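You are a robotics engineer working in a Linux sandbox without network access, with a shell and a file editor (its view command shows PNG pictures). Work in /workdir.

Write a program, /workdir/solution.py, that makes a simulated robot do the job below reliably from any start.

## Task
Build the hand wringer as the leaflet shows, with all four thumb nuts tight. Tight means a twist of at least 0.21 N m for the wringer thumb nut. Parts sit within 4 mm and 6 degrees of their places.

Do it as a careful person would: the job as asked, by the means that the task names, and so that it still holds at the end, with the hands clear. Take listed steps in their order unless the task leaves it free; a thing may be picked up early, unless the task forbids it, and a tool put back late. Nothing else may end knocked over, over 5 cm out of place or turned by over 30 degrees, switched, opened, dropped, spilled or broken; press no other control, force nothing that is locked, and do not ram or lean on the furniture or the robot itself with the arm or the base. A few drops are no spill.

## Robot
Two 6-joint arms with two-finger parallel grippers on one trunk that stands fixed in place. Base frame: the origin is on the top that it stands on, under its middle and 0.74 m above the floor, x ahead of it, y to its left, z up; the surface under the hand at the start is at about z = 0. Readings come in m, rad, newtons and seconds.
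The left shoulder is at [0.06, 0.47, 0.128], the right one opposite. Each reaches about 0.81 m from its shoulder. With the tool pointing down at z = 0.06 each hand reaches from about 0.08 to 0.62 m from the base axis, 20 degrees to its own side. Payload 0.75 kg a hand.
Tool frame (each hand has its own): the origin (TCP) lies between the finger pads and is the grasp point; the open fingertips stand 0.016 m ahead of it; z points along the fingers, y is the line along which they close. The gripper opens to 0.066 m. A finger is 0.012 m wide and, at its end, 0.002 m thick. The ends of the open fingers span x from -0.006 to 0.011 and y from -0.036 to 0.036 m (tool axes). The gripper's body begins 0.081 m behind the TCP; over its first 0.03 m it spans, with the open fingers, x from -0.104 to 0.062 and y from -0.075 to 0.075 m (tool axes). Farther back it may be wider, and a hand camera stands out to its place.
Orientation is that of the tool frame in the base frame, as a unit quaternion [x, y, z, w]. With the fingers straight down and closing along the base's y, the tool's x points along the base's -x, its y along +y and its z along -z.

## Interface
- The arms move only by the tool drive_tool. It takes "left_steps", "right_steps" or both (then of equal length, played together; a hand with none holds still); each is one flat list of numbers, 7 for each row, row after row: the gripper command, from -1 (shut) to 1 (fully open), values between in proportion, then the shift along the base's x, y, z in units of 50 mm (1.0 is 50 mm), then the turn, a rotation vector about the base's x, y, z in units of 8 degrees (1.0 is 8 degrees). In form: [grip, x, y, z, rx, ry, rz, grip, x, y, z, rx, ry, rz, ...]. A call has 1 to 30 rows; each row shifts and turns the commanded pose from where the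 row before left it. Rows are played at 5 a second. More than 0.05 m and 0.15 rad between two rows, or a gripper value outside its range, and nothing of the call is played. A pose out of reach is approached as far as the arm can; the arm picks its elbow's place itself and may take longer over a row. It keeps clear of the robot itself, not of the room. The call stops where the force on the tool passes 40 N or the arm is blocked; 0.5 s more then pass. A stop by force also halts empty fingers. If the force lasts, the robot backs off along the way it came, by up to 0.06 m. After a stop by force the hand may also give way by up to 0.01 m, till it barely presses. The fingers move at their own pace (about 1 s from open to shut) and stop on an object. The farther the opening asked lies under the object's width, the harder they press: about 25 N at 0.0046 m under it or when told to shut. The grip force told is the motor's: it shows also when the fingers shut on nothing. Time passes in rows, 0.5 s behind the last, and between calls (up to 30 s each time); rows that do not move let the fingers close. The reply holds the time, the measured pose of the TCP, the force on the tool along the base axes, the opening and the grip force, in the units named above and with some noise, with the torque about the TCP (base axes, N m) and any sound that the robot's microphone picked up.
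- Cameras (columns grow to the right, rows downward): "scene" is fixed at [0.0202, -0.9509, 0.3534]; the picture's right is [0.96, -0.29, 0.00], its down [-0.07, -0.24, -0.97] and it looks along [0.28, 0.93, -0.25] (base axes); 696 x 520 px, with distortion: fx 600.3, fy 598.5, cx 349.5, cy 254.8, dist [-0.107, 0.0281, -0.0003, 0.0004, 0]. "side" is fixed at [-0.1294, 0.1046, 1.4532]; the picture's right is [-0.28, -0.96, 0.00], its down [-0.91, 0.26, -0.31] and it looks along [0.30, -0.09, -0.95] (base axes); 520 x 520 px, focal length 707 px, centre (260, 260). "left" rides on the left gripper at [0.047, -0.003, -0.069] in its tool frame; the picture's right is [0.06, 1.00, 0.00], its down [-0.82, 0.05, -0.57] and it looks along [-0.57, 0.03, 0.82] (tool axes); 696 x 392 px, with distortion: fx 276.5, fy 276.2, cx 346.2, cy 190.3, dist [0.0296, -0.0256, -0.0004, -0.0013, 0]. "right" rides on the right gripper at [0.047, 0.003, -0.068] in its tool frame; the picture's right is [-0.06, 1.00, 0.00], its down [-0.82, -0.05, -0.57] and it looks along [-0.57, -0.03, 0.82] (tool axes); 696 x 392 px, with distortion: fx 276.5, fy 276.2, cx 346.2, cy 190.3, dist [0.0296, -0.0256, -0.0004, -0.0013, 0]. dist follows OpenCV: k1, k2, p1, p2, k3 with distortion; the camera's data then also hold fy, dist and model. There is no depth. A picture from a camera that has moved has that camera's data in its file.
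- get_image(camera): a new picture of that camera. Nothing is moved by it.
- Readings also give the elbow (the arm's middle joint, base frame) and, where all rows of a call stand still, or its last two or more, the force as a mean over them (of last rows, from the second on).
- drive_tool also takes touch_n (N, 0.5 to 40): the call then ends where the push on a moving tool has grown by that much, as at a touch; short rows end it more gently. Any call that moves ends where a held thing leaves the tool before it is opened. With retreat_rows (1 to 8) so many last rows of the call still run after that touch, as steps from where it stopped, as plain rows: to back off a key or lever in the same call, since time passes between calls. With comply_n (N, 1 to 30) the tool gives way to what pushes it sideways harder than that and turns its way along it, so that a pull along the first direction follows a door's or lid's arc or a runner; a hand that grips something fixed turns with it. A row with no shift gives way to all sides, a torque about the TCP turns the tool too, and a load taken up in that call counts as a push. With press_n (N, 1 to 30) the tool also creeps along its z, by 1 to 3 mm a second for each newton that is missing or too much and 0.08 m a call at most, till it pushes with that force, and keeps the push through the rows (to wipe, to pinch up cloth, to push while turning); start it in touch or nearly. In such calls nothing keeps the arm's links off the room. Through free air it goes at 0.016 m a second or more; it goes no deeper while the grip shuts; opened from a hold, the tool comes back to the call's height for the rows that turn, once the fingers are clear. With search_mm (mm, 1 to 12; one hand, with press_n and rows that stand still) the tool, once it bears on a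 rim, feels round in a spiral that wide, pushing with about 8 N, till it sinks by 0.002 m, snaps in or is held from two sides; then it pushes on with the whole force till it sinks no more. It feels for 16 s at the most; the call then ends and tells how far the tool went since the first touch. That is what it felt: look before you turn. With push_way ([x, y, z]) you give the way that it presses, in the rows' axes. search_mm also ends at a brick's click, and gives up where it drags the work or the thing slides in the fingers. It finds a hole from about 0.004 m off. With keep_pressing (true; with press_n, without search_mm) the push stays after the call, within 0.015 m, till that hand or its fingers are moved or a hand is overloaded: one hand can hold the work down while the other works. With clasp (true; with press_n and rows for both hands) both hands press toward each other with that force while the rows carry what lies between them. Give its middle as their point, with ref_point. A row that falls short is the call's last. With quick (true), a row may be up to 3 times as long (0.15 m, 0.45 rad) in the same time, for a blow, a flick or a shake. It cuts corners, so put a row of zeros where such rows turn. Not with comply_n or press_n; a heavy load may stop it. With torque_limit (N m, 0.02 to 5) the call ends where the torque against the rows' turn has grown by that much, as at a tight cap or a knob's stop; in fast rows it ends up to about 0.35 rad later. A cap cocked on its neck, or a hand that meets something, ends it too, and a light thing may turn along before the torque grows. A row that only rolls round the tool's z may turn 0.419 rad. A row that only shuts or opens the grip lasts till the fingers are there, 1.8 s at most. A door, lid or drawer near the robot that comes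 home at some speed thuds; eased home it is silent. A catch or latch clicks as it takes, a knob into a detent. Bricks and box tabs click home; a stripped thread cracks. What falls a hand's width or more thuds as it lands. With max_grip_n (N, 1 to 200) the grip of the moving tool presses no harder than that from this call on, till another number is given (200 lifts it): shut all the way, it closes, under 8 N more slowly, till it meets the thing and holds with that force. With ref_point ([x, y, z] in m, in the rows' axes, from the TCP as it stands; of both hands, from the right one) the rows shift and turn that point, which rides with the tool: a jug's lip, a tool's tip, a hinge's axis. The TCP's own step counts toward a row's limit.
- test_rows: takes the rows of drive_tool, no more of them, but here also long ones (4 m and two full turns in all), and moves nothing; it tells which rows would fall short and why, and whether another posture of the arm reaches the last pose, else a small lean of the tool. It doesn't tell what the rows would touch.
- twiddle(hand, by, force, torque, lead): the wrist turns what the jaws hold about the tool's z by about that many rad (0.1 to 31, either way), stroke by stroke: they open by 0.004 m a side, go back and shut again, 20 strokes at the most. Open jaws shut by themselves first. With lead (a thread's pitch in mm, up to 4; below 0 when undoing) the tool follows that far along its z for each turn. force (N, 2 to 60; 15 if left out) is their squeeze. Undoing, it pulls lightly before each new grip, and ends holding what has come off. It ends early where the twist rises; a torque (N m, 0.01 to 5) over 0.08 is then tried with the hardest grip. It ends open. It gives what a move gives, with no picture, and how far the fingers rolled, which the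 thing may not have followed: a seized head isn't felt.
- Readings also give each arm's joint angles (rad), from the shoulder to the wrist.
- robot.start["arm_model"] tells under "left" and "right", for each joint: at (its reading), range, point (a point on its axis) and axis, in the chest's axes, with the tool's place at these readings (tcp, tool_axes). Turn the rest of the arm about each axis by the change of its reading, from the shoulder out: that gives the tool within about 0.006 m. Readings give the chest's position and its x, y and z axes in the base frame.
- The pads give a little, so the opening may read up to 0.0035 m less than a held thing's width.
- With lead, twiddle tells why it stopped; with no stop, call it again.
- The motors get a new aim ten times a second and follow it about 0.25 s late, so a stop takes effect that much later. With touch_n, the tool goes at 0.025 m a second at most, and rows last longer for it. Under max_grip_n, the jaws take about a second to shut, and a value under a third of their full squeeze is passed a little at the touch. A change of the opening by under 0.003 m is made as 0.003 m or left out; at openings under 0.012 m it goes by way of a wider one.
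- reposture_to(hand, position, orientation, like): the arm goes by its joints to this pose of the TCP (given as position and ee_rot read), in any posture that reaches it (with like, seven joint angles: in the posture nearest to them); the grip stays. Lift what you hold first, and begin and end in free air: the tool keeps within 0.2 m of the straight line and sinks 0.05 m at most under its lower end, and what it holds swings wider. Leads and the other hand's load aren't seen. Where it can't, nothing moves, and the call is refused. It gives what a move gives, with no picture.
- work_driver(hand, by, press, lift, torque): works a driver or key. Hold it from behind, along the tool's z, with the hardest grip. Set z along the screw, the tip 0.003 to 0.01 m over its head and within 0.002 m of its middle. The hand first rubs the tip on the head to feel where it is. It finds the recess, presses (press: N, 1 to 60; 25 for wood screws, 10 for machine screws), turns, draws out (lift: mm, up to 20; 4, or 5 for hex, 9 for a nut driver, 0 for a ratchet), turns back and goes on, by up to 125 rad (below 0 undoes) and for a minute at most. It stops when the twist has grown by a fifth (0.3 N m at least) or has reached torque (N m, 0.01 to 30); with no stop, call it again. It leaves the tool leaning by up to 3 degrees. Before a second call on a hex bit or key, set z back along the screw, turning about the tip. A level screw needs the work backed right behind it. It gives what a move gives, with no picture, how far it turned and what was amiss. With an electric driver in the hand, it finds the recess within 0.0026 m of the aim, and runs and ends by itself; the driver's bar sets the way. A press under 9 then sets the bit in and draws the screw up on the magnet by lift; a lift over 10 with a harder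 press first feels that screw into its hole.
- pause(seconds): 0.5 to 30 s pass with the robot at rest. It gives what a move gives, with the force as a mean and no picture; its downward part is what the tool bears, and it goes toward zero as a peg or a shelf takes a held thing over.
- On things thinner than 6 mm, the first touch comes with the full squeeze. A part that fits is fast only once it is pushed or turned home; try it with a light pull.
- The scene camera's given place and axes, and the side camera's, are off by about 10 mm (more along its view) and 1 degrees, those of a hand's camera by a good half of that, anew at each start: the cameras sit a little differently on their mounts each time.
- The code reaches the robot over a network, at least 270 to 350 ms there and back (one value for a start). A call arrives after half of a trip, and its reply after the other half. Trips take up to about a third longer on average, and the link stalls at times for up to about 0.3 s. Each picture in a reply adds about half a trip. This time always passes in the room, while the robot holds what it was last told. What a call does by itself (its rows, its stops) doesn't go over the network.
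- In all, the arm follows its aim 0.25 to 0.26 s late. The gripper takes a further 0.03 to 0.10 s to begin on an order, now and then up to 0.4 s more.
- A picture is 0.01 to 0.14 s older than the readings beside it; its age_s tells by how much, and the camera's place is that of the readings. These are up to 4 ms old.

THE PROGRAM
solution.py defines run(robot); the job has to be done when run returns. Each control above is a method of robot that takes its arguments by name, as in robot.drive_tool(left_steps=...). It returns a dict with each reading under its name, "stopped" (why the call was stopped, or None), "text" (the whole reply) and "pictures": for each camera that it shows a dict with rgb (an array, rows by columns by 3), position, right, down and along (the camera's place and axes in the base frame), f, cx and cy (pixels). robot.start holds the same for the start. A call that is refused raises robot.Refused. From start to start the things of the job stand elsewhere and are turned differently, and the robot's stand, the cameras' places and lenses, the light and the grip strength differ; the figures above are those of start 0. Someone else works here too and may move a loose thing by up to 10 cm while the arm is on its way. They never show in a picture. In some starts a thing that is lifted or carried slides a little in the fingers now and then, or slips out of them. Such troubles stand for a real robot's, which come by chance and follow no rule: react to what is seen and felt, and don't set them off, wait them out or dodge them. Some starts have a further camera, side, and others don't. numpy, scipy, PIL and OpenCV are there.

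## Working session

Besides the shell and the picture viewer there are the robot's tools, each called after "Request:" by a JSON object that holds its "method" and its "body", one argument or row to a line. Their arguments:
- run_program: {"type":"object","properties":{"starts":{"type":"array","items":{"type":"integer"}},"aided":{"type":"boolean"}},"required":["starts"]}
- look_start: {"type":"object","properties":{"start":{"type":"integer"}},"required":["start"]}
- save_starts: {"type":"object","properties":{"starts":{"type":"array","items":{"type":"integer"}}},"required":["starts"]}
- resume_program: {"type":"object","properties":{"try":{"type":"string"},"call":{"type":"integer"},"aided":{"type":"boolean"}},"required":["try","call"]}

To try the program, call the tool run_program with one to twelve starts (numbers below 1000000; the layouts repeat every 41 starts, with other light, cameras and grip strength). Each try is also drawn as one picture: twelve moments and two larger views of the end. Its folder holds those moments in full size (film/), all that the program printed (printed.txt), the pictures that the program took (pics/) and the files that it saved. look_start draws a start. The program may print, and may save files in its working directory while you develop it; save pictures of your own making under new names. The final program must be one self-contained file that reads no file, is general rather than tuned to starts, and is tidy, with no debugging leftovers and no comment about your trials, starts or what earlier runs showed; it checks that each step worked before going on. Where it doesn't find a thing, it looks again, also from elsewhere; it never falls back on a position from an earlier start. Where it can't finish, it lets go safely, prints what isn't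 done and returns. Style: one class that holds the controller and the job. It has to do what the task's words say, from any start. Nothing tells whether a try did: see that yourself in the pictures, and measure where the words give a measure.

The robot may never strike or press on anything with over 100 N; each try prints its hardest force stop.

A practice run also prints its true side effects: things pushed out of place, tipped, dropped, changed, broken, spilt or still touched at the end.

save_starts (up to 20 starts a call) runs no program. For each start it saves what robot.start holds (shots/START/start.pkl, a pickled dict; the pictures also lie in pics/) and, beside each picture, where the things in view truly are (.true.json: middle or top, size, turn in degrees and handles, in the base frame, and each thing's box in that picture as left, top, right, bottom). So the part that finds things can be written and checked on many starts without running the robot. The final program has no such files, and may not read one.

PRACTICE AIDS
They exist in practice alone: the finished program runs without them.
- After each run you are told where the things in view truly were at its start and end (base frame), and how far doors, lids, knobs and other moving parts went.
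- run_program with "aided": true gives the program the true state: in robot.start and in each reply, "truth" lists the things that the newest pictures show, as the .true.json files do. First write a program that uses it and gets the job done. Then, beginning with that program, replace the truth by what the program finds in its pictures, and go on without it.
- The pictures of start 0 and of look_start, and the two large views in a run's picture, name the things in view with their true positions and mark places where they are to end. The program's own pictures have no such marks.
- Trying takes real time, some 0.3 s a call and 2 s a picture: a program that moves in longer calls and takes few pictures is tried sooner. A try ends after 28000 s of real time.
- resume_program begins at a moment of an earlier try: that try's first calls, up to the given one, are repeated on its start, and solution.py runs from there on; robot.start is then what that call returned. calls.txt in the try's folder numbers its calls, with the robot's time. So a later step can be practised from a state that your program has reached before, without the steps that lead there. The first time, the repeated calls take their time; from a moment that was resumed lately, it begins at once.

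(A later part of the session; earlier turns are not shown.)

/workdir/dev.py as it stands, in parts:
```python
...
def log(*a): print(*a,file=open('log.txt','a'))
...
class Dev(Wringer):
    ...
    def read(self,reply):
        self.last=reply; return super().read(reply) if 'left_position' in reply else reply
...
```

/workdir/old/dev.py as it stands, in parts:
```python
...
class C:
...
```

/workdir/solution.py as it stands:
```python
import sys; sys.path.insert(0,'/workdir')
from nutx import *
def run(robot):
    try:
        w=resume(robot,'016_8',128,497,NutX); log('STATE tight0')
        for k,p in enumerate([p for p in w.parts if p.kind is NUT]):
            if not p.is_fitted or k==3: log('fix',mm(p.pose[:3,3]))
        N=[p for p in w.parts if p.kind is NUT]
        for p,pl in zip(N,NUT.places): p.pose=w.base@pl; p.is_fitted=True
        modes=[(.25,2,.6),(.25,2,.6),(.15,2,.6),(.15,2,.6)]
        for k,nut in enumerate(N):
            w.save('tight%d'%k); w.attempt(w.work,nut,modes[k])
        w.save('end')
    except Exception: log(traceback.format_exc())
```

```bash
cd /workdir && cat src/a_geom.py src/d_arm.py src/i_room.py; cat ed.py lg.py lx.py sheet.py vis.py
```

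```text
"""Builds the hand wringer with two arms, guided by the cameras on the hands."""
from functools import cache
from itertools import islice, product
from types import SimpleNamespace as Record

import cv2
import numpy as np
from scipy.optimize import least_squares
from scipy.spatial.transform import Rotation

MM = 0.001
X, Y, Z = np.eye(3)
MAT_TOP = 9 * MM
MOVING_JOINTS = [0, 1, 3, 4, 5, 6]


# ---------------------------------------------------------------- rigid motions

def turn(rotvec):
    return cv2.Rodrigues(np.asarray(rotvec, float))[0]


def rotvec_of(matrix):
    return Rotation.from_matrix(matrix[..., :3, :3]).as_rotvec()


def frame(origin=(0, 0, 0), axes=np.eye(3)):
    """One pose, or many where origins or axes come as arrays."""
    pose = np.zeros(np.broadcast_shapes(np.shape(origin)[:-1], np.shape(axes)[:-2]) + (4, 4))
    pose[..., :3, :3], pose[..., :3, 3], pose[..., 3, 3] = axes, origin, 1
    return pose


def inverse(pose):
    return frame(-pose[:3, :3].T @ pose[:3, 3], pose[:3, :3].T)


def carry(pose, points):
    return np.asarray(points) @ pose[:3, :3].T + pose[:3, 3]


def nudged(pose, step):
    """The pose shifted by step[:3] and turned about its own origin by step[3:], both in the outer axes."""
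    return frame(pose[:3, 3] + step[:3], turn(step[3:]) @ pose[:3, :3])


def shifted(poses, offset):
    return frame(poses[..., :3, 3] + offset, poses[..., :3, :3])


def backed_off(tools, distance):
    return shifted(tools, -distance * tools[..., :3, 2])


def step_between(start, end):
    return np.concatenate([end[..., :3, 3] - start[..., :3, 3],
                           rotvec_of(end[..., :3, :3] @ np.swapaxes(start[..., :3, :3], -1, -2))], -1)


def gap_between(start, end):
    """The distance (m) and the angle (degrees) between two poses."""
    step = step_between(start, end)
    return np.linalg.norm(step[:3]), np.degrees(np.linalg.norm(step[3:]))


def unit(vector):
    return vector / (np.linalg.norm(vector, axis=-1, keepdims=True) + 1e-12)


def yawed(degrees):
    return turn(Z * np.radians(degrees))


def heading(vector):
    return np.degrees(np.arctan2(vector[1], vector[0]))


def angle_between(a, b):
    return np.degrees(np.arccos(np.clip(unit(a) @ unit(b), -1, 1)))


def swing(a, b):
    """The smallest rotation that takes direction a to direction b."""
    return turn(unit(np.cross(a, b)) * np.radians(angle_between(a, b)))


# ---------------------------------------------------------------- arm kinematics

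ELBOW_ROOM = 0.115


def make_arm(start, hand):
    """An arm's measures, from the model that the robot gives: waist, shoulder, elbow and a three-joint wrist."""
    model = start['arm_model'][hand]
    mirror = model['axis'][0][2]
    signs = np.array([mirror, 1, 1, mirror, 1, mirror])
    points, at = np.array(model['point']), signs * np.array(model['at'])[MOVING_JOINTS]
    upper = points[3] - points[1]
    outward = np.cos(at[0]) * upper[0] + np.sin(at[0]) * upper[1]
    return Record(hand=hand, side=1 if hand == 'left' else -1, signs=signs,
                  limits=np.array(model['range'])[MOVING_JOINTS],
                  shoulder=points[1] + start['chest position'], bend=np.arctan2(outward, upper[2]) - at[1],
                  upper=np.linalg.norm(upper), fore=np.linalg.norm(points[5] - points[3]),
                  last=np.linalg.norm(np.array(model['tcp']) - points[5]))


def spun(axis, angles):
    """Rotations about the y (1) or z (2) axis, for any array of angles."""
    matrix = np.zeros(np.shape(angles) + (3, 3))
    matrix[..., axis, axis] = 1
    matrix[..., axis - 2, axis - 2] = matrix[..., axis - 1, axis - 1] = np.cos(angles)
    matrix[..., axis - 1, axis - 2], matrix[..., axis - 2, axis - 1] = np.sin(angles), -np.sin(angles)
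    return matrix


def linkage(arm, joints):
    """Elbow, wrist, joint axes and tool pose for one or many sets of joint angles."""
    q = np.moveaxis(np.asarray(joints, float), -1, 0)
    waist = spun(2, q[0])
    fore = waist @ spun(1, q[1] + q[2])
    rolled = fore @ spun(2, q[3])
    axes = rolled @ spun(1, q[4]) @ spun(2, q[5])
    elbow = arm.shoulder + arm.upper * (waist @ spun(1, q[1] + arm.bend))[..., 2]
    wrist = elbow + arm.fore * fore[..., 2]
    hinges = np.stack([waist[..., 2], waist[..., 1], waist[..., 1], fore[..., 2], rolled[..., 1], axes[..., 2]], -2)
    return Record(elbow=elbow, wrist=wrist, hinges=hinges, tool=frame(wrist + arm.last * axes[..., 2], axes))


def joints_for(arm, poses):
    """Joint angles for one or many tool poses, elbow up, and by how much (rad) they stay within the arm's range."""
    reach = poses[..., :3, 3] - arm.last * poses[..., :3, 2] - arm.shoulder
    span = np.linalg.norm(reach, axis=-1)
    cosine = (span ** 2 - arm.upper ** 2 - arm.fore ** 2) / (2 * arm.upper * arm.fore)
    fold = np.arccos(np.clip(cosine, -1, 1))
    waist = np.arctan2(reach[..., 1], reach[..., 0])
    lean = np.arccos(reach[..., 2] / span) - np.arctan2(arm.fore * np.sin(fold), arm.upper + arm.fore * np.cos(fold))
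    rest = np.swapaxes(spun(2, waist) @ spun(1, lean + fold), -1, -2) @ poses[..., :3, :3]
    joints = np.stack([waist, lean - arm.bend, fold + arm.bend, np.arctan2(rest[..., 1, 2], rest[..., 0, 2]),
                       np.arccos(np.clip(rest[..., 2, 2], -1, 1)), np.arctan2(rest[..., 2, 1], -rest[..., 2, 0])], -1)
    spare = np.minimum(joints - arm.limits[:, 0], arm.limits[:, 1] - joints).min(-1)
    elbow_out = arm.side * arm.upper * np.sin(lean) * np.sin(waist)
    return joints, np.min([spare, fold - 0.42 - np.maximum(cosine - 1, 0), joints[..., 4] - 0.25, 2.2 - abs(joints[..., 3]),
                           6 * (ELBOW_ROOM - elbow_out), 2 * (lean + 0.8)], axis=0)


def gravity_torques(arm, joints, load=0.0):
    """Roughly what gravity asks of each joint (N m), with a load (kg) at the fingers."""
    links = linkage(arm, joints)
    tip = links.tool[..., :3, 3]
    pivots = np.stack([links.elbow * 0 + arm.shoulder] * 2 + [links.elbow] + [links.wrist] * 3, -2)
    masses = (((arm.shoulder + links.elbow) / 2, 0.8, 2), ((links.elbow + links.wrist) / 2, 0.6, 3),
              (0.55 * links.wrist + 0.45 * tip, 0.8, 6), (tip, load, 6))
    return sum(mass * (np.arange(6) < borne) * (np.cross(centre[..., None, :] - pivots, -9.81 * Z) * links.hinges).sum(-1)
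               for centre, mass, borne in masses)


# ---------------------------------------------------------------- keeping clear of things

AMPLE = 15 * MM


def probes_of(shape):
    if not hasattr(shape, 'probes'):
        shape.probes = surface_points(shape, min(max(1.3 * shape.spacing, 4 * MM), 16 * MM)).astype(np.float32)
    return shape.probes


def make_room(things, station):
    """What a hand must not touch: points on all the things, and the table with its mat."""
    points = [carry(each.pose, probes_of(each.shape)) for each in things]
    return Record(points=np.concatenate(points).astype(np.float32), from_base=inverse(station))


def hand_bodies(width, held=None):
    """The solids that ride on a tool, with their poses on it."""
    fingers = fingers_at(int(round(width / MM)))
    return [Record(shape=fingers, pose=frame()), Record(shape=PALM, pose=frame())] + ([held] if held else [])


def placed_on(tool, bodies):
    return [Record(shape=body.shape, pose=tool @ body.pose) for body in bodies]


def arm_bodies(arm, joints):
    """The forearm, the hand and what it holds, where they are at these joint angles."""
    links = linkage(arm, true_joints(arm, joints, arm.errors))
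    forearm = Record(shape=FOREARM, pose=frame(links.wrist, swing(Z, links.wrist - links.elbow)))
    return [forearm] + placed_on(links.tool, hand_bodies(arm.width, arm.held))


def height_over_ground(room, points):
    return np.minimum(points[..., 2], distance_to(MAT, carry(room.from_base, points)))


def clearance(room, bodies, tool):
    """The smallest gap, up to an ample one, between the room and the bodies at this pose of the tool."""
    least = AMPLE
    for body in bodies:
        pose, shape = tool @ body.pose, body.shape
        points = carry(inverse(pose).astype(np.float32), room.points)
        for axis in (2, 0, 1):
            points = points[abs(2 * points[:, axis] - shape.low[axis] - shape.high[axis])
                            < shape.high[axis] - shape.low[axis] + 2 * least]
        if len(points):
            least = min(least, distance_to(shape, points).min())
        least = min(least, height_over_ground(room, carry(pose, shape.corners)).min())
    return least


def line_between(start, end, spacing):
    """Poses along a straight way, the start left out; a turn counts as its arc at 0.15 m."""
    step = step_between(start, end)
    count = max(1, int(np.ceil(max(np.linalg.norm(step[:3]), 0.15 * np.linalg.norm(step[3:])) / spacing)))
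    return np.array([nudged(start, step * (k + 1) / count) for k in range(count)])


def joint_line(arm, start, end, spacing):
    """Joint angles along a straight way in joint space, the start left out, with about this spacing of the tool."""
    tools = linkage(arm, np.linspace(start, end, 9)).tool
    steps = step_between(tools[:-1], tools[1:])
    longest = max(np.linalg.norm(steps[:, :3], axis=1).max(), 0.25 * np.linalg.norm(steps[:, 3:], axis=1).max())
    return np.linspace(start, end, max(1, int(np.ceil(8 * longest / spacing))) + 1)[1:]


def find_route(room, arm, bodies, start, goal, margin):
    """Corners in joint space of a free way to the goal, lifting the hand as little as needed; None if there is none."""
    ends = true_tool(arm, np.array([start, goal]))
    gaps = np.array([clearance(room, bodies, each) for each in ends])

    @cache
    def is_free(a, b):
        for tool in true_tool(arm, joint_line(arm, np.array(a), np.array(b), 14 * MM)):
            away = np.linalg.norm(ends[:, :3, 3] - tool[:3, 3], axis=1)
            if clearance(room, bodies, tool) < min(margin, *(gaps + 0.2 * np.maximum(away - 0.03, 0))) - 1.5 * MM:
                return False
        return True

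    def lifted(joints, by):
        return np.clip(joints + by * np.array([0, -1, 0, 0, 1, 0]), arm.limits[:, 0] + 0.1, arm.limits[:, 1] - 0.1)

    def ways_out(joints, tool):
        straight = readings_for(arm, np.array([shifted(tool, 0.04 * Z), backed_off(tool, 0.05), shifted(tool, 0.09 * Z)]))[0]
        straight = [each for each in straight if abs(each - joints).max() < 0.8]
        return [joints, lifted(joints, 0.12), *straight, *(lifted(joints, by) for by in (0.25, 0.42, 0.6))]

    pairs = product(enumerate(ways_out(start, ends[0])), enumerate(ways_out(goal, ends[1])))
    detours = [(a[1], b[1]) for a, b in sorted(pairs, key=lambda pair: pair[0][0] + pair[1][0])]
    scatter = np.random.default_rng(0).normal(0, (0.15, 0.1, 0.15, 0.1, 0.1, 0.1), (40, 2, 6))
    detours += [(lifted(start + a, 0.3), lifted(goal + b, 0.3)) for a, b in scatter]
    for first, second in detours:
        corners = [tuple(each) for each in (start, first, second, goal)]
        between = [each for each in corners[1:3] if each not in corners[::3]]
        if all(joints_for(arm, linkage(arm, each).tool)[1] > -0.05 for each in between):
            if all(corners[k] == corners[k + 1] or is_free(corners[k], corners[k + 1]) for k in (0, 2, 1)):
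                return [np.array(b) for a, b in zip(corners, corners[1:]) if a != b]
    return None


def sub(f,a,b,n=1):
    f=f if '/' in f or f.endswith('dev.py') else [g for g in __import__('glob').glob('/workdir/src/%s_*.py'%f)][0]
    s=open(f).read(); assert a in s,(f,a[:80]); open(f,'w').write(s.replace(a,b,n))
def swap(f,start,end,new):
    """replaces from `start` up to (not including) `end`"""
    f=f if '/' in f or f.endswith('dev.py') else [g for g in __import__('glob').glob('/workdir/src/%s_*.py'%f)][0]
    s=open(f).read(); i=s.index(start); j=s.index(end,i+len(start)) if end else len(s); open(f,'w').write(s[:i]+new+s[j:])
# lg.py run [pattern]: terse log
import sys,re,glob
for r in sys.argv[1:]:
  for d in sorted(glob.glob('/workdir/runs/'+(r.replace('_','_start') if '_' in r else r+'_*')),key=lambda d:int(d.split('start')[1])):
    L=open(d+'/log.txt').read().split('\n'); out=[]
    for l in L:
        if l.startswith('STATE'): w=l.split(); out.append('|'+w[1]+'@'+w[5])
        elif 'SETBACK' in l: out.append('['+re.sub(r'stopped in row.*?: ','',l[9:].replace('the ',''))[:52]+']')
        elif 'lowered False' in l: out.append('x')
        elif 'FEEL' in l: out.append('f')
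        elif 'relay to' in l: out.append('r')
        elif '!!' in l:
            t='T' if 'torque grew' in l else 'OOR' if 'OOR' in l or 'out of reach' in l else '{'+re.sub(r'stopped in row \d+ ','',l[5:])[:60]+'}'
            if out[-1:]!=[t]: out.append(t)
        elif re.match(r'\w*\.?\w*(Error|Setback|Refused)',l): out.append('<<'+l[:120]+'>>')
        elif l.startswith('NOTE'): out.append('('+l[5:]+')')
    print(d.split('/')[-1],' '.join(out)[:1500])
# lx.py run_start from_pattern n [-a]: log excerpt without motion lines
import sys,re
d='/workdir/runs/'+sys.argv[1].replace('_','_start'); L=open(d+'/log.txt').read().split('\n')
i=[k for k,l in enumerate(L) if re.search(sys.argv[2],l)][0]; n=int(sys.argv[3]); al='-a' in sys.argv
b=[int(a[2:]) for a in sys.argv if a.startswith('-b')]
L2=[(k,l) for k,l in enumerate(L) if al or not l.startswith('     ')]; j=[m for m,(k,l) in enumerate(L2) if k>=i][0]
for k,l in L2[max(0,j-(b[0] if b else 0)):j+n]: print(re.sub(r' +',' ',l).replace('[ ','[').replace(' ]',']')[:170])
# sheet.py run first last [cols] [scale]: views with fits drawn
from dev import *
import sys
def sheet(run,ns,scale=1.0):
    F=loadall(f'runs/{run}/fits.pkl'); ims=[]
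    for n in ns:
        v=loadview(f'runs/{run}/view{n:03d}.pkl'); it=[]; txt=f'{run[4:]} v{n} {v.hand[0]}'
        for m,l,name,P in F:
            if m==n:
                S=STATION if name=='station' else NAME[name].shape
                it.append((visible_edges(v,S,P).pixels,(255,0,255) if name=='station' else (0,255,0))); txt+=' '+l
        im=draw(v,it,1.5)[:,150:-150]; im=cv2.resize(im,None,fx=scale/1.5,fy=scale/1.5,interpolation=cv2.INTER_AREA); cv2.putText(im,txt,(3,14),0,.45,(0,255,255),1); ims.append(im)
    return ims
if __name__=='__main__':
    ims=[]; scale=1.0
    for a in sys.argv[1:]:
        if a.startswith('x'): scale=float(a[1:]); continue
        run,l=a.split(':'); ns=[]
        for p in l.split(','): ns+=list(range(int(p.split('-')[0]),int(p.split('-')[-1])+1))
        ims+=sheet(run if 'start' in run else run.replace('_','_start'),ns,scale)
    cv2.imwrite('/tmp/o.png',tile(ims,min(len(ims),int(2000//ims[0].shape[1]))))
import glob
for f in sorted(glob.glob('/workdir/src/[a-y]_*.py')): exec(compile(open(f).read(),f,'exec'))
import pickle,json
from tile import tile
np.set_printoptions(precision=3,suppress=True,linewidth=200)
def draw(view,items,scale=2,gamma=0.8,dim=False):
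    im=(255*(view.rgb[...,::-1]/255)**gamma).astype(np.uint8)
    if dim: im[~view.usable]//=2; im[~view.usable,0]+=60
    im=cv2.resize(im,None,fx=scale,fy=scale,interpolation=cv2.INTER_CUBIC)
    for px,col in items:
        for p in px:
            if abs(p).max()<5000: cv2.circle(im,tuple(int(v) for v in ((p+.5)*scale-.5)*16),12,col,-1,cv2.LINE_AA,4)
    return im
def around(v,shape,pose,scale=3,size=160,covers=(),text='',extra=(),dim=False):
    c=project(v,pose[:3,3]); im=draw(v,[(visible_edges(v,shape,pose,covers).pixels,(0,255,0)),*extra],scale,dim=dim)
    x,y=(np.clip(c-size/2,0,np.array(v.usable.shape[::-1])-size)*scale).astype(int); im=im[y:y+int(size*scale),x:x+int(size*scale)].copy()
    cv2.putText(im,text,(3,14),0,.45,(255,255,0),1); return im
def loadlog(run):
    L=pickle.load(open(glob.glob('/workdir/runs/%s/log.pkl'%run)[0],'rb')); out=[]; last=None
    for e in L:
        if e[0]=='move': last=e[4]
        if e[0]=='pic':
            v=make_view(e[2]['pictures'][e[1]]); v.hand=e[1]; v.read=e[3] if len(e)>3 and e[3] else last; out.append(v)
    return L[0][1],out
def toolpose(r,h): return frame(r[h+'_position'],Rotation.from_quat(r[h+'_ee_rot']).as_matrix())
S5=(1,2,3,4,7,13,18,19,24,25,29,33)
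```

```bash
cd /workdir && python sheet.py x1.0 016_9:71-75 016_14:73-77 && python lx.py 016_9 'view 70 ' 40 -a
```

```text
 view 70 crept [0.4 -1. 0.1]
 inplace v70 True 0.87 share 0.62 [0.6 -0.5 -0.5] [0. 0.3 0.2] T[1.8 0.3 0.2] t0
STATE rubber0 call 261 t 646 cpu 105
 plan rubber buffer left cost 0.81 [325.1 -67.7 18.8] up [0. -0. 1.] lean 15 w18 cpu 0.8
 r t=654 #262 n25 err [-0.7 1.5 1.8] [10.9 3.3 -8.5 -3.2 10. 4.1] [4.5 1.6 4.] w27.9 
 l t=662 #264 n29 err [-1.5 -1.1 0.1] [-4.6 5.7 -10.7 4.1 9.4 4.7] [-4.3 11.2 -1.3] w30.9 
 view 71 crept [2.2 0.1 0.1]
 examine v71 rubber buffer True 0.80 [-0.6 2.4 0.1] [0. 0. -0.]
 l t=666 #266 n8 err [0.3 2.7 -3.] [2.6 0.7 7.3 -1.4 1.8 2.5] [-3.1 7.3 0.9] w30.9 
 l t=668 #267 n7 err [0.5 -1.3 1.6] [-0.4 -2.1 -0.4 1.5 -5.8 1.2] [0.4 2.2 2.1] w30.9 
 l t=671 #268 n7 err [0.8 -0.2 1.9] [0.9 -1.1 -4.1 0.4 2.9 -4.4] [0.7 -0.3 2.9] w30.9 
 l t=673 #269 n7 err [-1.1 -0.1 -0.7] [-1.7 -1. 4. -0.2 -2.9 2.2] [-0.7 1.5 2.5] w30.9 
 l t=675 #270 n3 err [0.4 0.5 -0.7] [1.3 1.5 -1. -1.5 1.9 4.2] [-5. 12.7 -0.1] w30.9 
 l open 0.0 -> w16.2 f4.8
 l t=679 #272 n4 err [0.1 0.5 0.4] [0.4 2. -5.6 -0.1 7.9 0.1] [1.2 -4.8 -4.] w16.2 
 view 72 crept [2.8 -1.5 3.6]
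 grip v72l 0.68 share 0.83 [-4.1 0.2 2.7] [0.2 -0.1 0.1] T[1.9 0.6 3.7] t0
 l t=684 #274 n16 err [0.7 1. 0.7] [2.2 -3.6 3.6 0.9 -4. 2.7] [6.3 -8.5 2.5] w16.2 
 view 73 crept [1.6 1.2 0.5]
 grip v73l 0.72 share 0.83 [0.1 0.1 -0.2] [0.4 0.2 0.1] T[0.9 0.1 2.2] t0
 aim v73 [0.7 0.5 0.8] [-0.3 -0.2 -0.] lean 15 off [-23. 16.3 1.4]
 l t=687 #276 n4 err [0.2 -1.1 -0.6] [-1.3 9.7 -14.1 0.2 10.8 -8.5] [-9.1 7.6 -5.8] w16.2 
 l t=689 #277 n5 err [0.1 -0.1 0.9] [1.4 -3.3 2.2 -3.7 -3.9 1.8] [9.5 -11. 4.3] w16.2 
 entry [0.1 -0.1 0.9] [-0.3 -0. -0.1]
 l t=691 #278 n5 err [0.9 0.9 3.] [2.6 -4.9 -1.6 -0.3 -1. 3.9] [8.7 -8.7 4.8] w16.2 
 view 74 crept [1.9 0.8 0.2]
 grip v74l 0.65 share 0.72 [0.1 0. -0.1] [-0.3 -0. -0.1] T[1.1 0.7 2.5] t1
 l t=694 #280 n4 err [2.5 1.3 3.9] [1.7 -3.3 -5.6 9.4 -0.3 -2.9] [1.6 0.6 6.8] w16.2 
 l t=695 #281 n4 err [1.2 -0.1 0.8] [0.1 4.6 -9.8 3.7 6.4 -1.9] [3.4 -2.1 8.5] w12.0 
 l t=698 #282 n4 err [0.7 -0.4 3.3] [-1.1 -0.1 -9.9 3.6 7. -2.8] [3.4 -2.1 6.6] w9.9 
 lowered True [0.8 -0.4 1.7] [-0. -0.3 0.2]
 !! #283 None ['heard: thud']
 l open 18.9 -> w18.9 f0.0
 l t=703 #284 n9 err [-2.6 -1.5 -2.7] [-4.8 -1.1 10.3 -2.2 -3.1 -0.9] [-7.8 9. -4.9] w18.9 
 view 75 crept [1.9 1.1 0.4]
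 inplace v75 False 0.18 share 0.62 [0.6 1. -0.1] [-0. 0.1 0.] T[74.9 77.5 -120.8] t88
NOTE notinplace
 l t=705 #286 n3 err [-1.7 -1.4 2.5] [-5.4 -1.6 -5.1 3.2 5.2 -0.3] [-4.3 4.3 -4.3] w18.9 
 l t=709 #287 n16 err [2.5 1.2 -0.5] [4.3 1.8 -0.6 2.6 -4.8 -5.2] [1.2 -0.4 3.8] w18.9 
 l open 0.0 -> w6.0 f21.1
```

View /tmp/o.png

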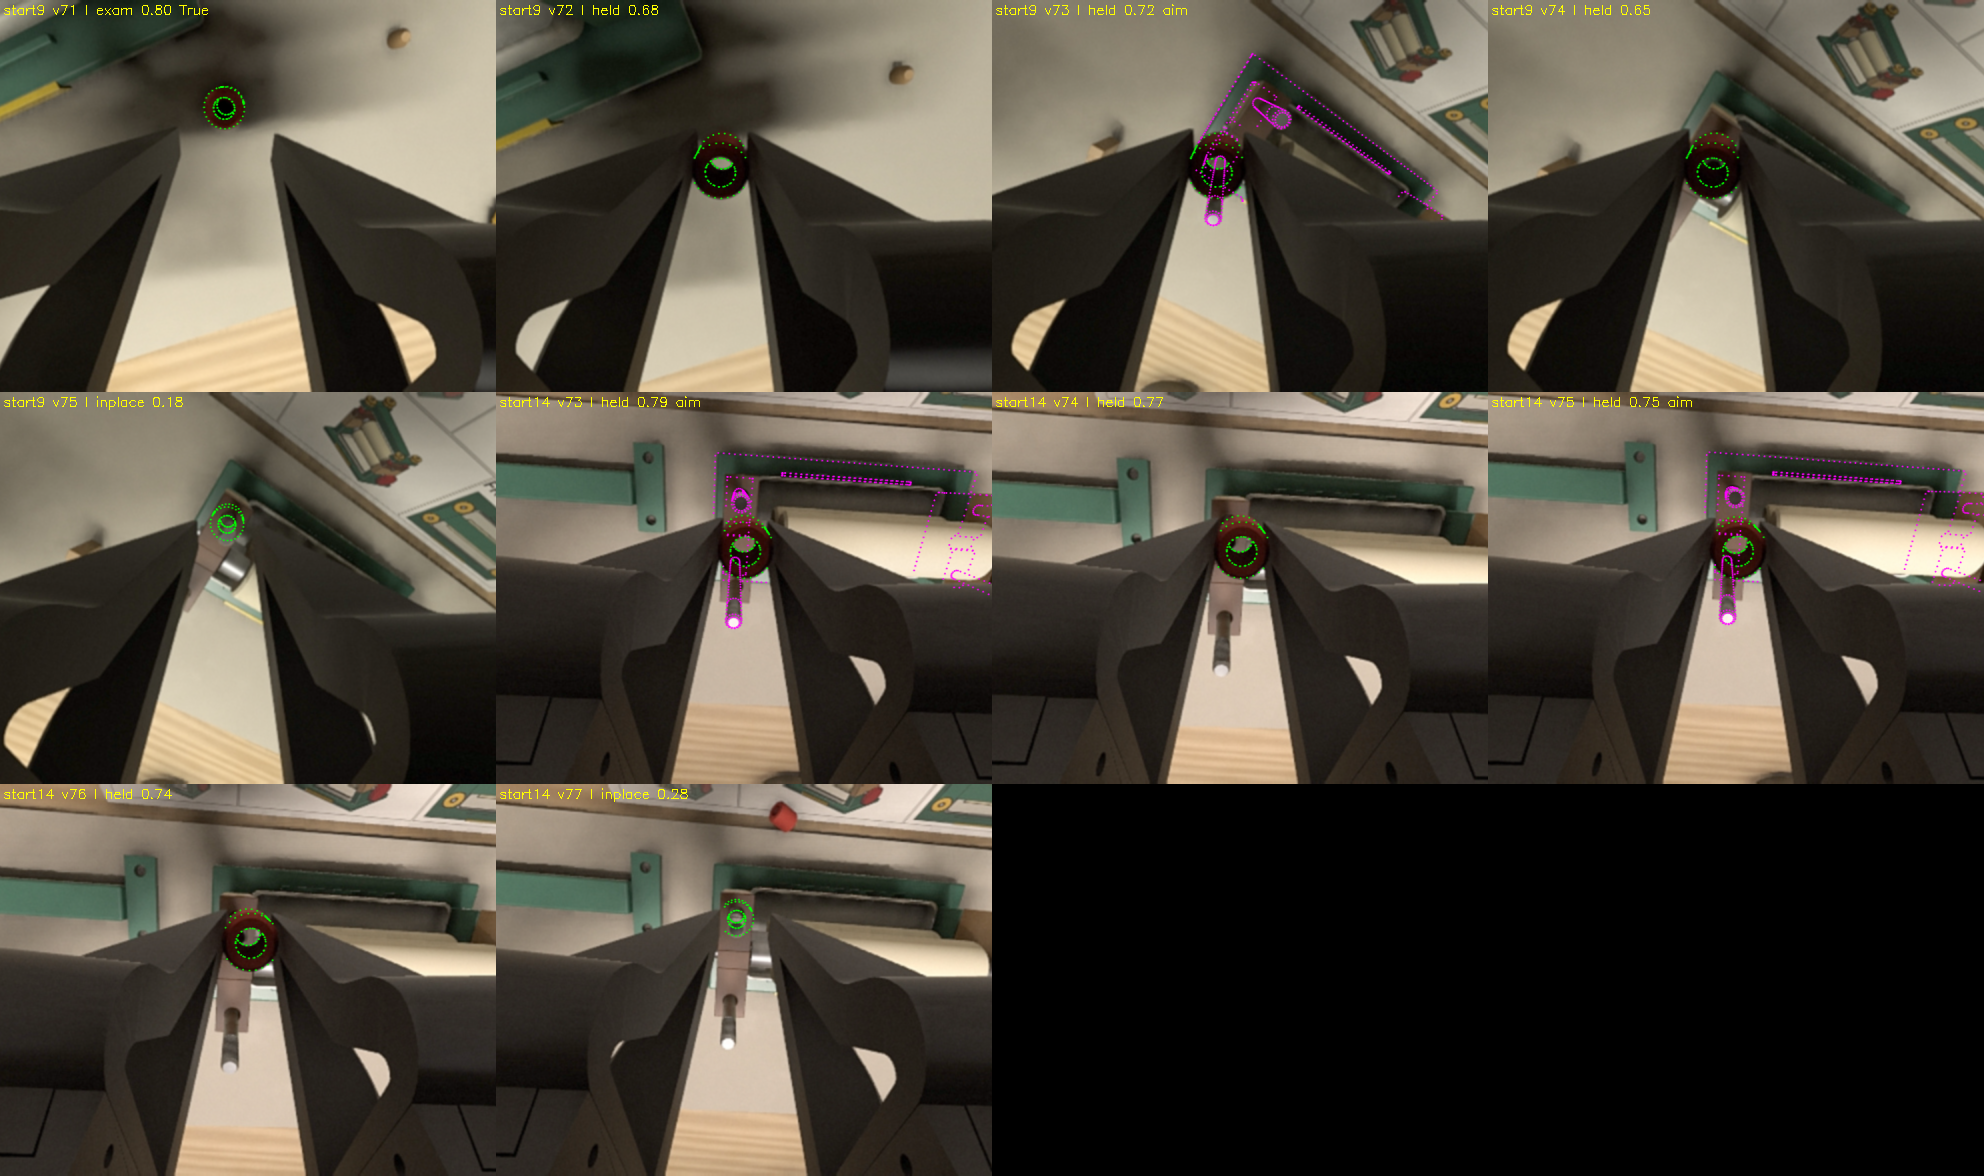

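```bash
cd /workdir && cat > u10.py <<'E'
from dev import *
import re,glob
for d in sorted(glob.glob('runs/016_*')):
    L=open(d+'/log.txt').read().split('\n'); C={'left':[], 'right':[]}
    for l in L:
        m=re.match(r' +view (\d+) crept \[(.*)\]',l)
        if m:
            try: v=pickle.load(open(d+'/view%03d.pkl'%int(m[1]),'rb'))
            except Exception: continue
            c=np.array(m[2].split(),float); C[v['hand']].append(np.r_[v['tool'][:3,:3].T@c,c])
    for h in C:
        A=np.array(C[h])
        if len(A): print(d[5:],h,len(A),'tool',np.median(A[:,:3],0).round(1),np.median(abs(A[:,:3]-np.median(A[:,:3],0)),0).round(1),'base',np.median(A[:,3:],0).round(1),np.median(abs(A[:,3:]-np.median(A[:,3:],0)),0).round(1))
E
python u10.py
```

```text
016_start0 left 56 tool [ 1.9 -0.6  0.2] [0.2 0.5 0.3] base [0.  2.  0.2] [0.6 0.2 0.3]
016_start0 right 46 tool [0.4 0.1 0.1] [0.3 0.3 0.2] base [ 0.4 -0.1  0.2] [0.4 0.2 0.2]
016_start1 left 60 tool [1.2 0.3 0.1] [0.5 0.8 0.2] base [1.2 0.1 0.4] [0.5 0.9 0.3]
016_start1 right 109 tool [-0.1  0.9  0.2] [0.3 0.3 0.2] base [ 0.1 -0.3 -0.2] [0.6 0.5 0.1]
016_start10 left 50 tool [-0.   1.3  0.3] [0.9 0.5 0.4] base [ 0.5 -1.5  0. ] [0.8 0.6 0.2]
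016_start10 right 98 tool [-0.3 -0.2 -0.1] [0.4 0.3 0.2] base [-0.4  0.1  0. ] [0.3 0.2 0.2]
016_start14 left 75 tool [0.3 1.5 0.3] [0.6 1.  0.4] base [ 0.5 -0.7 -0.1] [1.2 0.6 0.2]
016_start14 right 81 tool [-0.2 -0.  -0.4] [0.3 0.4 0.2] base [-0.5 -0.2  0.2] [0.2 0.3 0.1]
016_start2 left 17 tool [-2.2  0.4 -0.3] [0.3 0.3 0.3] base [-0.2 -2.2  0.3] [0.4 0.3 0.2]
016_start2 right 16 tool [ 0.2 -0.   0.4] [0.1 0.2 0.1] base [-0.3  0.4 -0.2] [0.2 0.2 0.1]
016_start20 left 78 tool [-1.4 -0.4 -0.1] [0.5 0.9 0.2] base [-1.3 -0.2 -0.3] [0.6 1.  0.4]
016_start20 right 65 tool [ 0.2 -0.7  0.2] [0.4 0.5 0.2] base [ 0.   0.9 -0.1] [0.3 0.3 0.1]
016_start23 left 93 tool [-0.4  1.4  0.1] [1.2 0.7 0.5] base [-0.5 -1.5 -0.1] [1.2 0.6 0.1]
016_start23 right 74 tool [-0.9 -0.1 -0.1] [0.7 0.3 0.2] base [-0.8  0.2 -0.1] [0.6 0.4 0.2]
016_start3 left 69 tool [ 1.1 -0.5  0. ] [0.6 0.9 0.2] base [ 1.3 -0.3  0.4] [0.5 0.6 0.3]
016_start3 right 95 tool [0.3 0.6 0.1] [0.3 0.5 0.2] base [-0.1 -0.4 -0.1] [0.4 0.5 0.2]
016_start5 left 153 tool [1.1 0.2 0. ] [0.7 0.5 0.4] base [-0.1 -0.9  0.5] [0.5 0.9 0.2]
016_start5 right 217 tool [-0.7  0.1  0.2] [0.3 0.3 0.2] base [ 0.  -0.4 -0.6] [0.3 0.4 0.1]
016_start6 left 63 tool [-0.7  1.   0.2] [0.6 0.4 0.4] base [ 0.6 -1.2 -0.2] [0.5 0.4 0.2]
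016_start6 right 80 tool [-0.4  0.   0.1] [0.2 0.2 0.2] base [-0.3  0.  -0.2] [0.3 0.2 0.2]
016_start8 left 59 tool [-1.2  0.5 -0.1] [0.9 0.8 0.3] base [-0.6 -1.2 -0.3] [0.6 0.6 0.3]
016_start8 right 90 tool [-0.7 -0.1 -0.2] [0.5 0.5 0.2] base [-0.3  0.6  0.1] [0.4 0.4 0.2]
016_start9 left 81 tool [0.9 0.5 0.1] [0.4 0.4 0.2] base [0.7 0.9 0.2] [0.4 0.5 0.3]
016_start9 right 57 tool [ 0.1  0.4 -0.1] [0.3 0.3 0.1] base [ 0.  -0.2  0.1] [0.3 0.2 0.1]
```

```bash
cd /workdir && cat src/f_calib.py src/e_fingers.py; sed -n 1,40p src/c_pic.py
```

```text
# ---------------------------------------------------------------- where the hands truly are

# An arm's errors: offsets of its joints (rad), how they bend under torque (rad / N m), and a step of the camera's mount.
ERROR_SPREAD = np.r_[0.01, 0.01, 0.012, 0.03, 0.03, 0.05, 1e-6, 0.001, 0.0015, 0.004, 0.004, 1e-6,
                     [0.5 * MM] * 3, [0.005] * 3]


def true_joints(arm, joints, errors):
    return joints + errors[:6] + errors[6:12] * gravity_torques(arm, joints)


def true_tool(arm, joints):
    return linkage(arm, true_joints(arm, joints, arm.errors)).tool


def readings_for(arm, poses):
    """The joint readings at which the tool truly takes the poses, and how far they stay within the arm's range."""
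    wanted, spare = joints_for(arm, poses)
    joints = wanted - (true_joints(arm, wanted, arm.errors) - wanted)
    return joints, np.minimum(spare, joints[..., 2] - arm.bend - 0.38)


def camera_mount(arm, errors):
    """The camera's pose on the tool; the step turns it about the fingertips, whose place in the picture is well known."""
    return frame(errors[12:15], turn(errors[15:18])) @ arm.mount


def make_sighting(arm, view, fit):
    """What a fit of the station in one view tells about the arm."""
    back = np.kron(np.eye(2), view.pose[:3, :3].T)
    firm = back @ fit.firmness @ back.T
    firm = firm @ np.linalg.inv(np.eye(6) + np.linalg.inv(firmness(0.6, 0.08)) @ firm)
    values, vectors = np.linalg.eigh((firm + firm.T) / 2)
    return Record(arm=arm, joints=view.joints, seen=inverse(view.pose) @ fit.pose,
                  root=(vectors * np.sqrt(np.maximum(values, 0))).T)


def calibrate(arms, sightings, station):
    """Fits both arms' errors and the station's place to all sightings; returns the station's pose."""
    spread = np.r_[ERROR_SPREAD, ERROR_SPREAD, 0.1, 0.1, 0.1]

    def placed(values):
        return frame((values[36], values[37], MAT_TOP), turn(Z * values[38]))

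    def misfits(values):
        rows = [(values - np.r_[np.zeros(36), start[36:]]) / spread]
        for arm, errors in zip(arms, (values[:18], values[18:36])):
            own = [each for each in sightings if each.arm is arm]
            if own:
                tools = linkage(arm, true_joints(arm, np.array([each.joints for each in own]), errors)).tool
                expected = np.linalg.inv(tools @ camera_mount(arm, errors)) @ placed(values)
                steps = step_between(expected, np.array([each.seen for each in own]))
                rows.append(np.einsum('nij,nj->ni', np.array([each.root for each in own]), steps).ravel())
        return np.concatenate(rows)

    start = np.r_[arms[0].errors, arms[1].errors, station[:2, 3], np.radians(heading(station[:, 0]))]
    values = least_squares(misfits, start, x_scale=spread, loss='soft_l1', f_scale=2.5, max_nfev=12).x
    arms[0].errors, arms[1].errors = values[:18], values[18:36]
    return placed(values)


# ---------------------------------------------------------------- the fingers in the hand's own camera

FINGER_OUTLINE = np.array([(16.2, 18.0, -20), (9.7, 0, 16), (-0.7, 0, 16), (-13.6, 3.5, -20)]) * MM


def finger_outlines(width):
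    return [(FINGER_OUTLINE + Y * width / 2) * (1, side, 1) for side in (-1, 1)]


def mask_fingers(view, tool, width):
    mask = np.zeros(view.framed.shape, np.uint8)
    for outline in finger_outlines(width):
        outer, near, far, inner = project(view, carry(tool, outline))
        outer, inner = near + 900 * unit(outer - near), far + 900 * unit(inner - far)
        cv2.fillPoly(mask, [np.round([outer, near, far, inner, outer + inner - far]).astype(np.int32)], 1)
    view.usable = view.framed & (cv2.dilate(mask, np.ones((7, 7))) == 0)
    view.mount, view.width = inverse(tool) @ view.pose, width


def find_camera_mount(views, stated, width):
    """Where the camera truly sits on the tool, from the fingers' outline in the mean of several pictures."""
    view = Record(**{**vars(views[0]), 'pose': stated, 'usable': views[0].framed,
                     'rgb': sum(each.rgb for each in views) / len(views)})
    points, along = [], []
    for side, outline in zip((-1, 1), finger_outlines(width)):
        for start, end, count in zip(outline, outline[1:], (16, 8, 16)):
            points.append(start + (end - start) * np.linspace(0.1, 0.9, count)[:, None])
            along.append(np.tile(unit(end - start) * side, (count, 1)))
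    fingers = Record(points=np.concatenate(points), along=np.concatenate(along), boxes=[], cylinders=[], mouths=[], spacing=2 * MM)
    edges = visible_edges(view, fingers, frame())
    shade = np.log(cv2.GaussianBlur(view.rgb.sum(2), (0, 0), 1.5) + 20)
    best = (-1, None)
    for depth in range(-30, 31, 2):
        shifts = np.array([(a, b, depth) for a in range(-16, 17) for b in range(-18, 19)]) * MM @ stated[:3, :3].T
        pixels = project(view, edges.points + shifts[:, None])
        steps = sample(shade, pixels + 3 * edges.normals) - sample(shade, pixels - 3 * edges.normals)
        scores = abs(np.clip(steps, -1, 1).mean(1))
        best = max(best, (scores.max(), tuple(shifts[scores.argmax()])))
    fit = fit_pose(view, fingers, frame(best[1]), firmness(10, 0.3), believed=frame())
    return inverse(fit.pose) @ stated


# ---------------------------------------------------------------- pictures

def make_view(picture):
    """A picture without lens distortion, with the camera's stated pose (x right, y down, z ahead)."""
    focal = np.array([picture['f'], picture.get('fy', picture['f'])])
    centre = np.array([picture['cx'], picture['cy']], float)
    matrix = np.array([[focal[0], 0, centre[0]], [0, focal[1], centre[1]], [0, 0, 1]])
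    rgb = np.asarray(picture['rgb'], np.float32)
    size = rgb.shape[1::-1]
    maps = cv2.initUndistortRectifyMap(matrix, np.array(picture.get('dist', [0.0] * 5), float), None, matrix, size,
                                       cv2.CV_32FC1)
    rgb = np.clip(cv2.remap(rgb, *maps, cv2.INTER_CUBIC, borderMode=cv2.BORDER_REPLICATE), 0, 255)
    framed = (maps[0] > 1) & (maps[0] < size[0] - 2) & (maps[1] > 1) & (maps[1] < size[1] - 2)
    u, _, v = np.linalg.svd(np.c_[picture['right'], picture['down'], picture['along']])
    return Record(rgb=cv2.GaussianBlur(rgb, (0, 0), 0.6), focal=focal, centre=centre, framed=framed, usable=framed,
                  pose=frame(picture['position'], u @ v), mount=frame(), width=0)


def halved(view):
    if not hasattr(view, 'half'):
        view.half = Record(rgb=cv2.pyrDown(view.rgb), focal=view.focal / 2, centre=view.centre / 2, pose=view.pose,
                           usable=view.usable[::2, ::2], arm=view.arm)
    return view.half


def project(view, points):
    seen = carry(inverse(view.pose), points)
    return seen[..., :2] / np.maximum(seen[..., 2:], 1e-3) * view.focal + view.centre


def sight(view, pixels):
    """The directions that the pixels look along."""
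    flat = (np.asarray(pixels, float) - view.centre) / view.focal
    return np.concatenate([flat, np.ones(flat.shape[:-1] + (1,))], -1) @ view.pose[:3, :3].T


def point_at_height(view, pixels, height):
    ray = sight(view, pixels)
    return view.pose[:3, 3] + ray * (height - view.pose[2, 3]) / np.minimum(ray[..., 2:], -1e-3)
```

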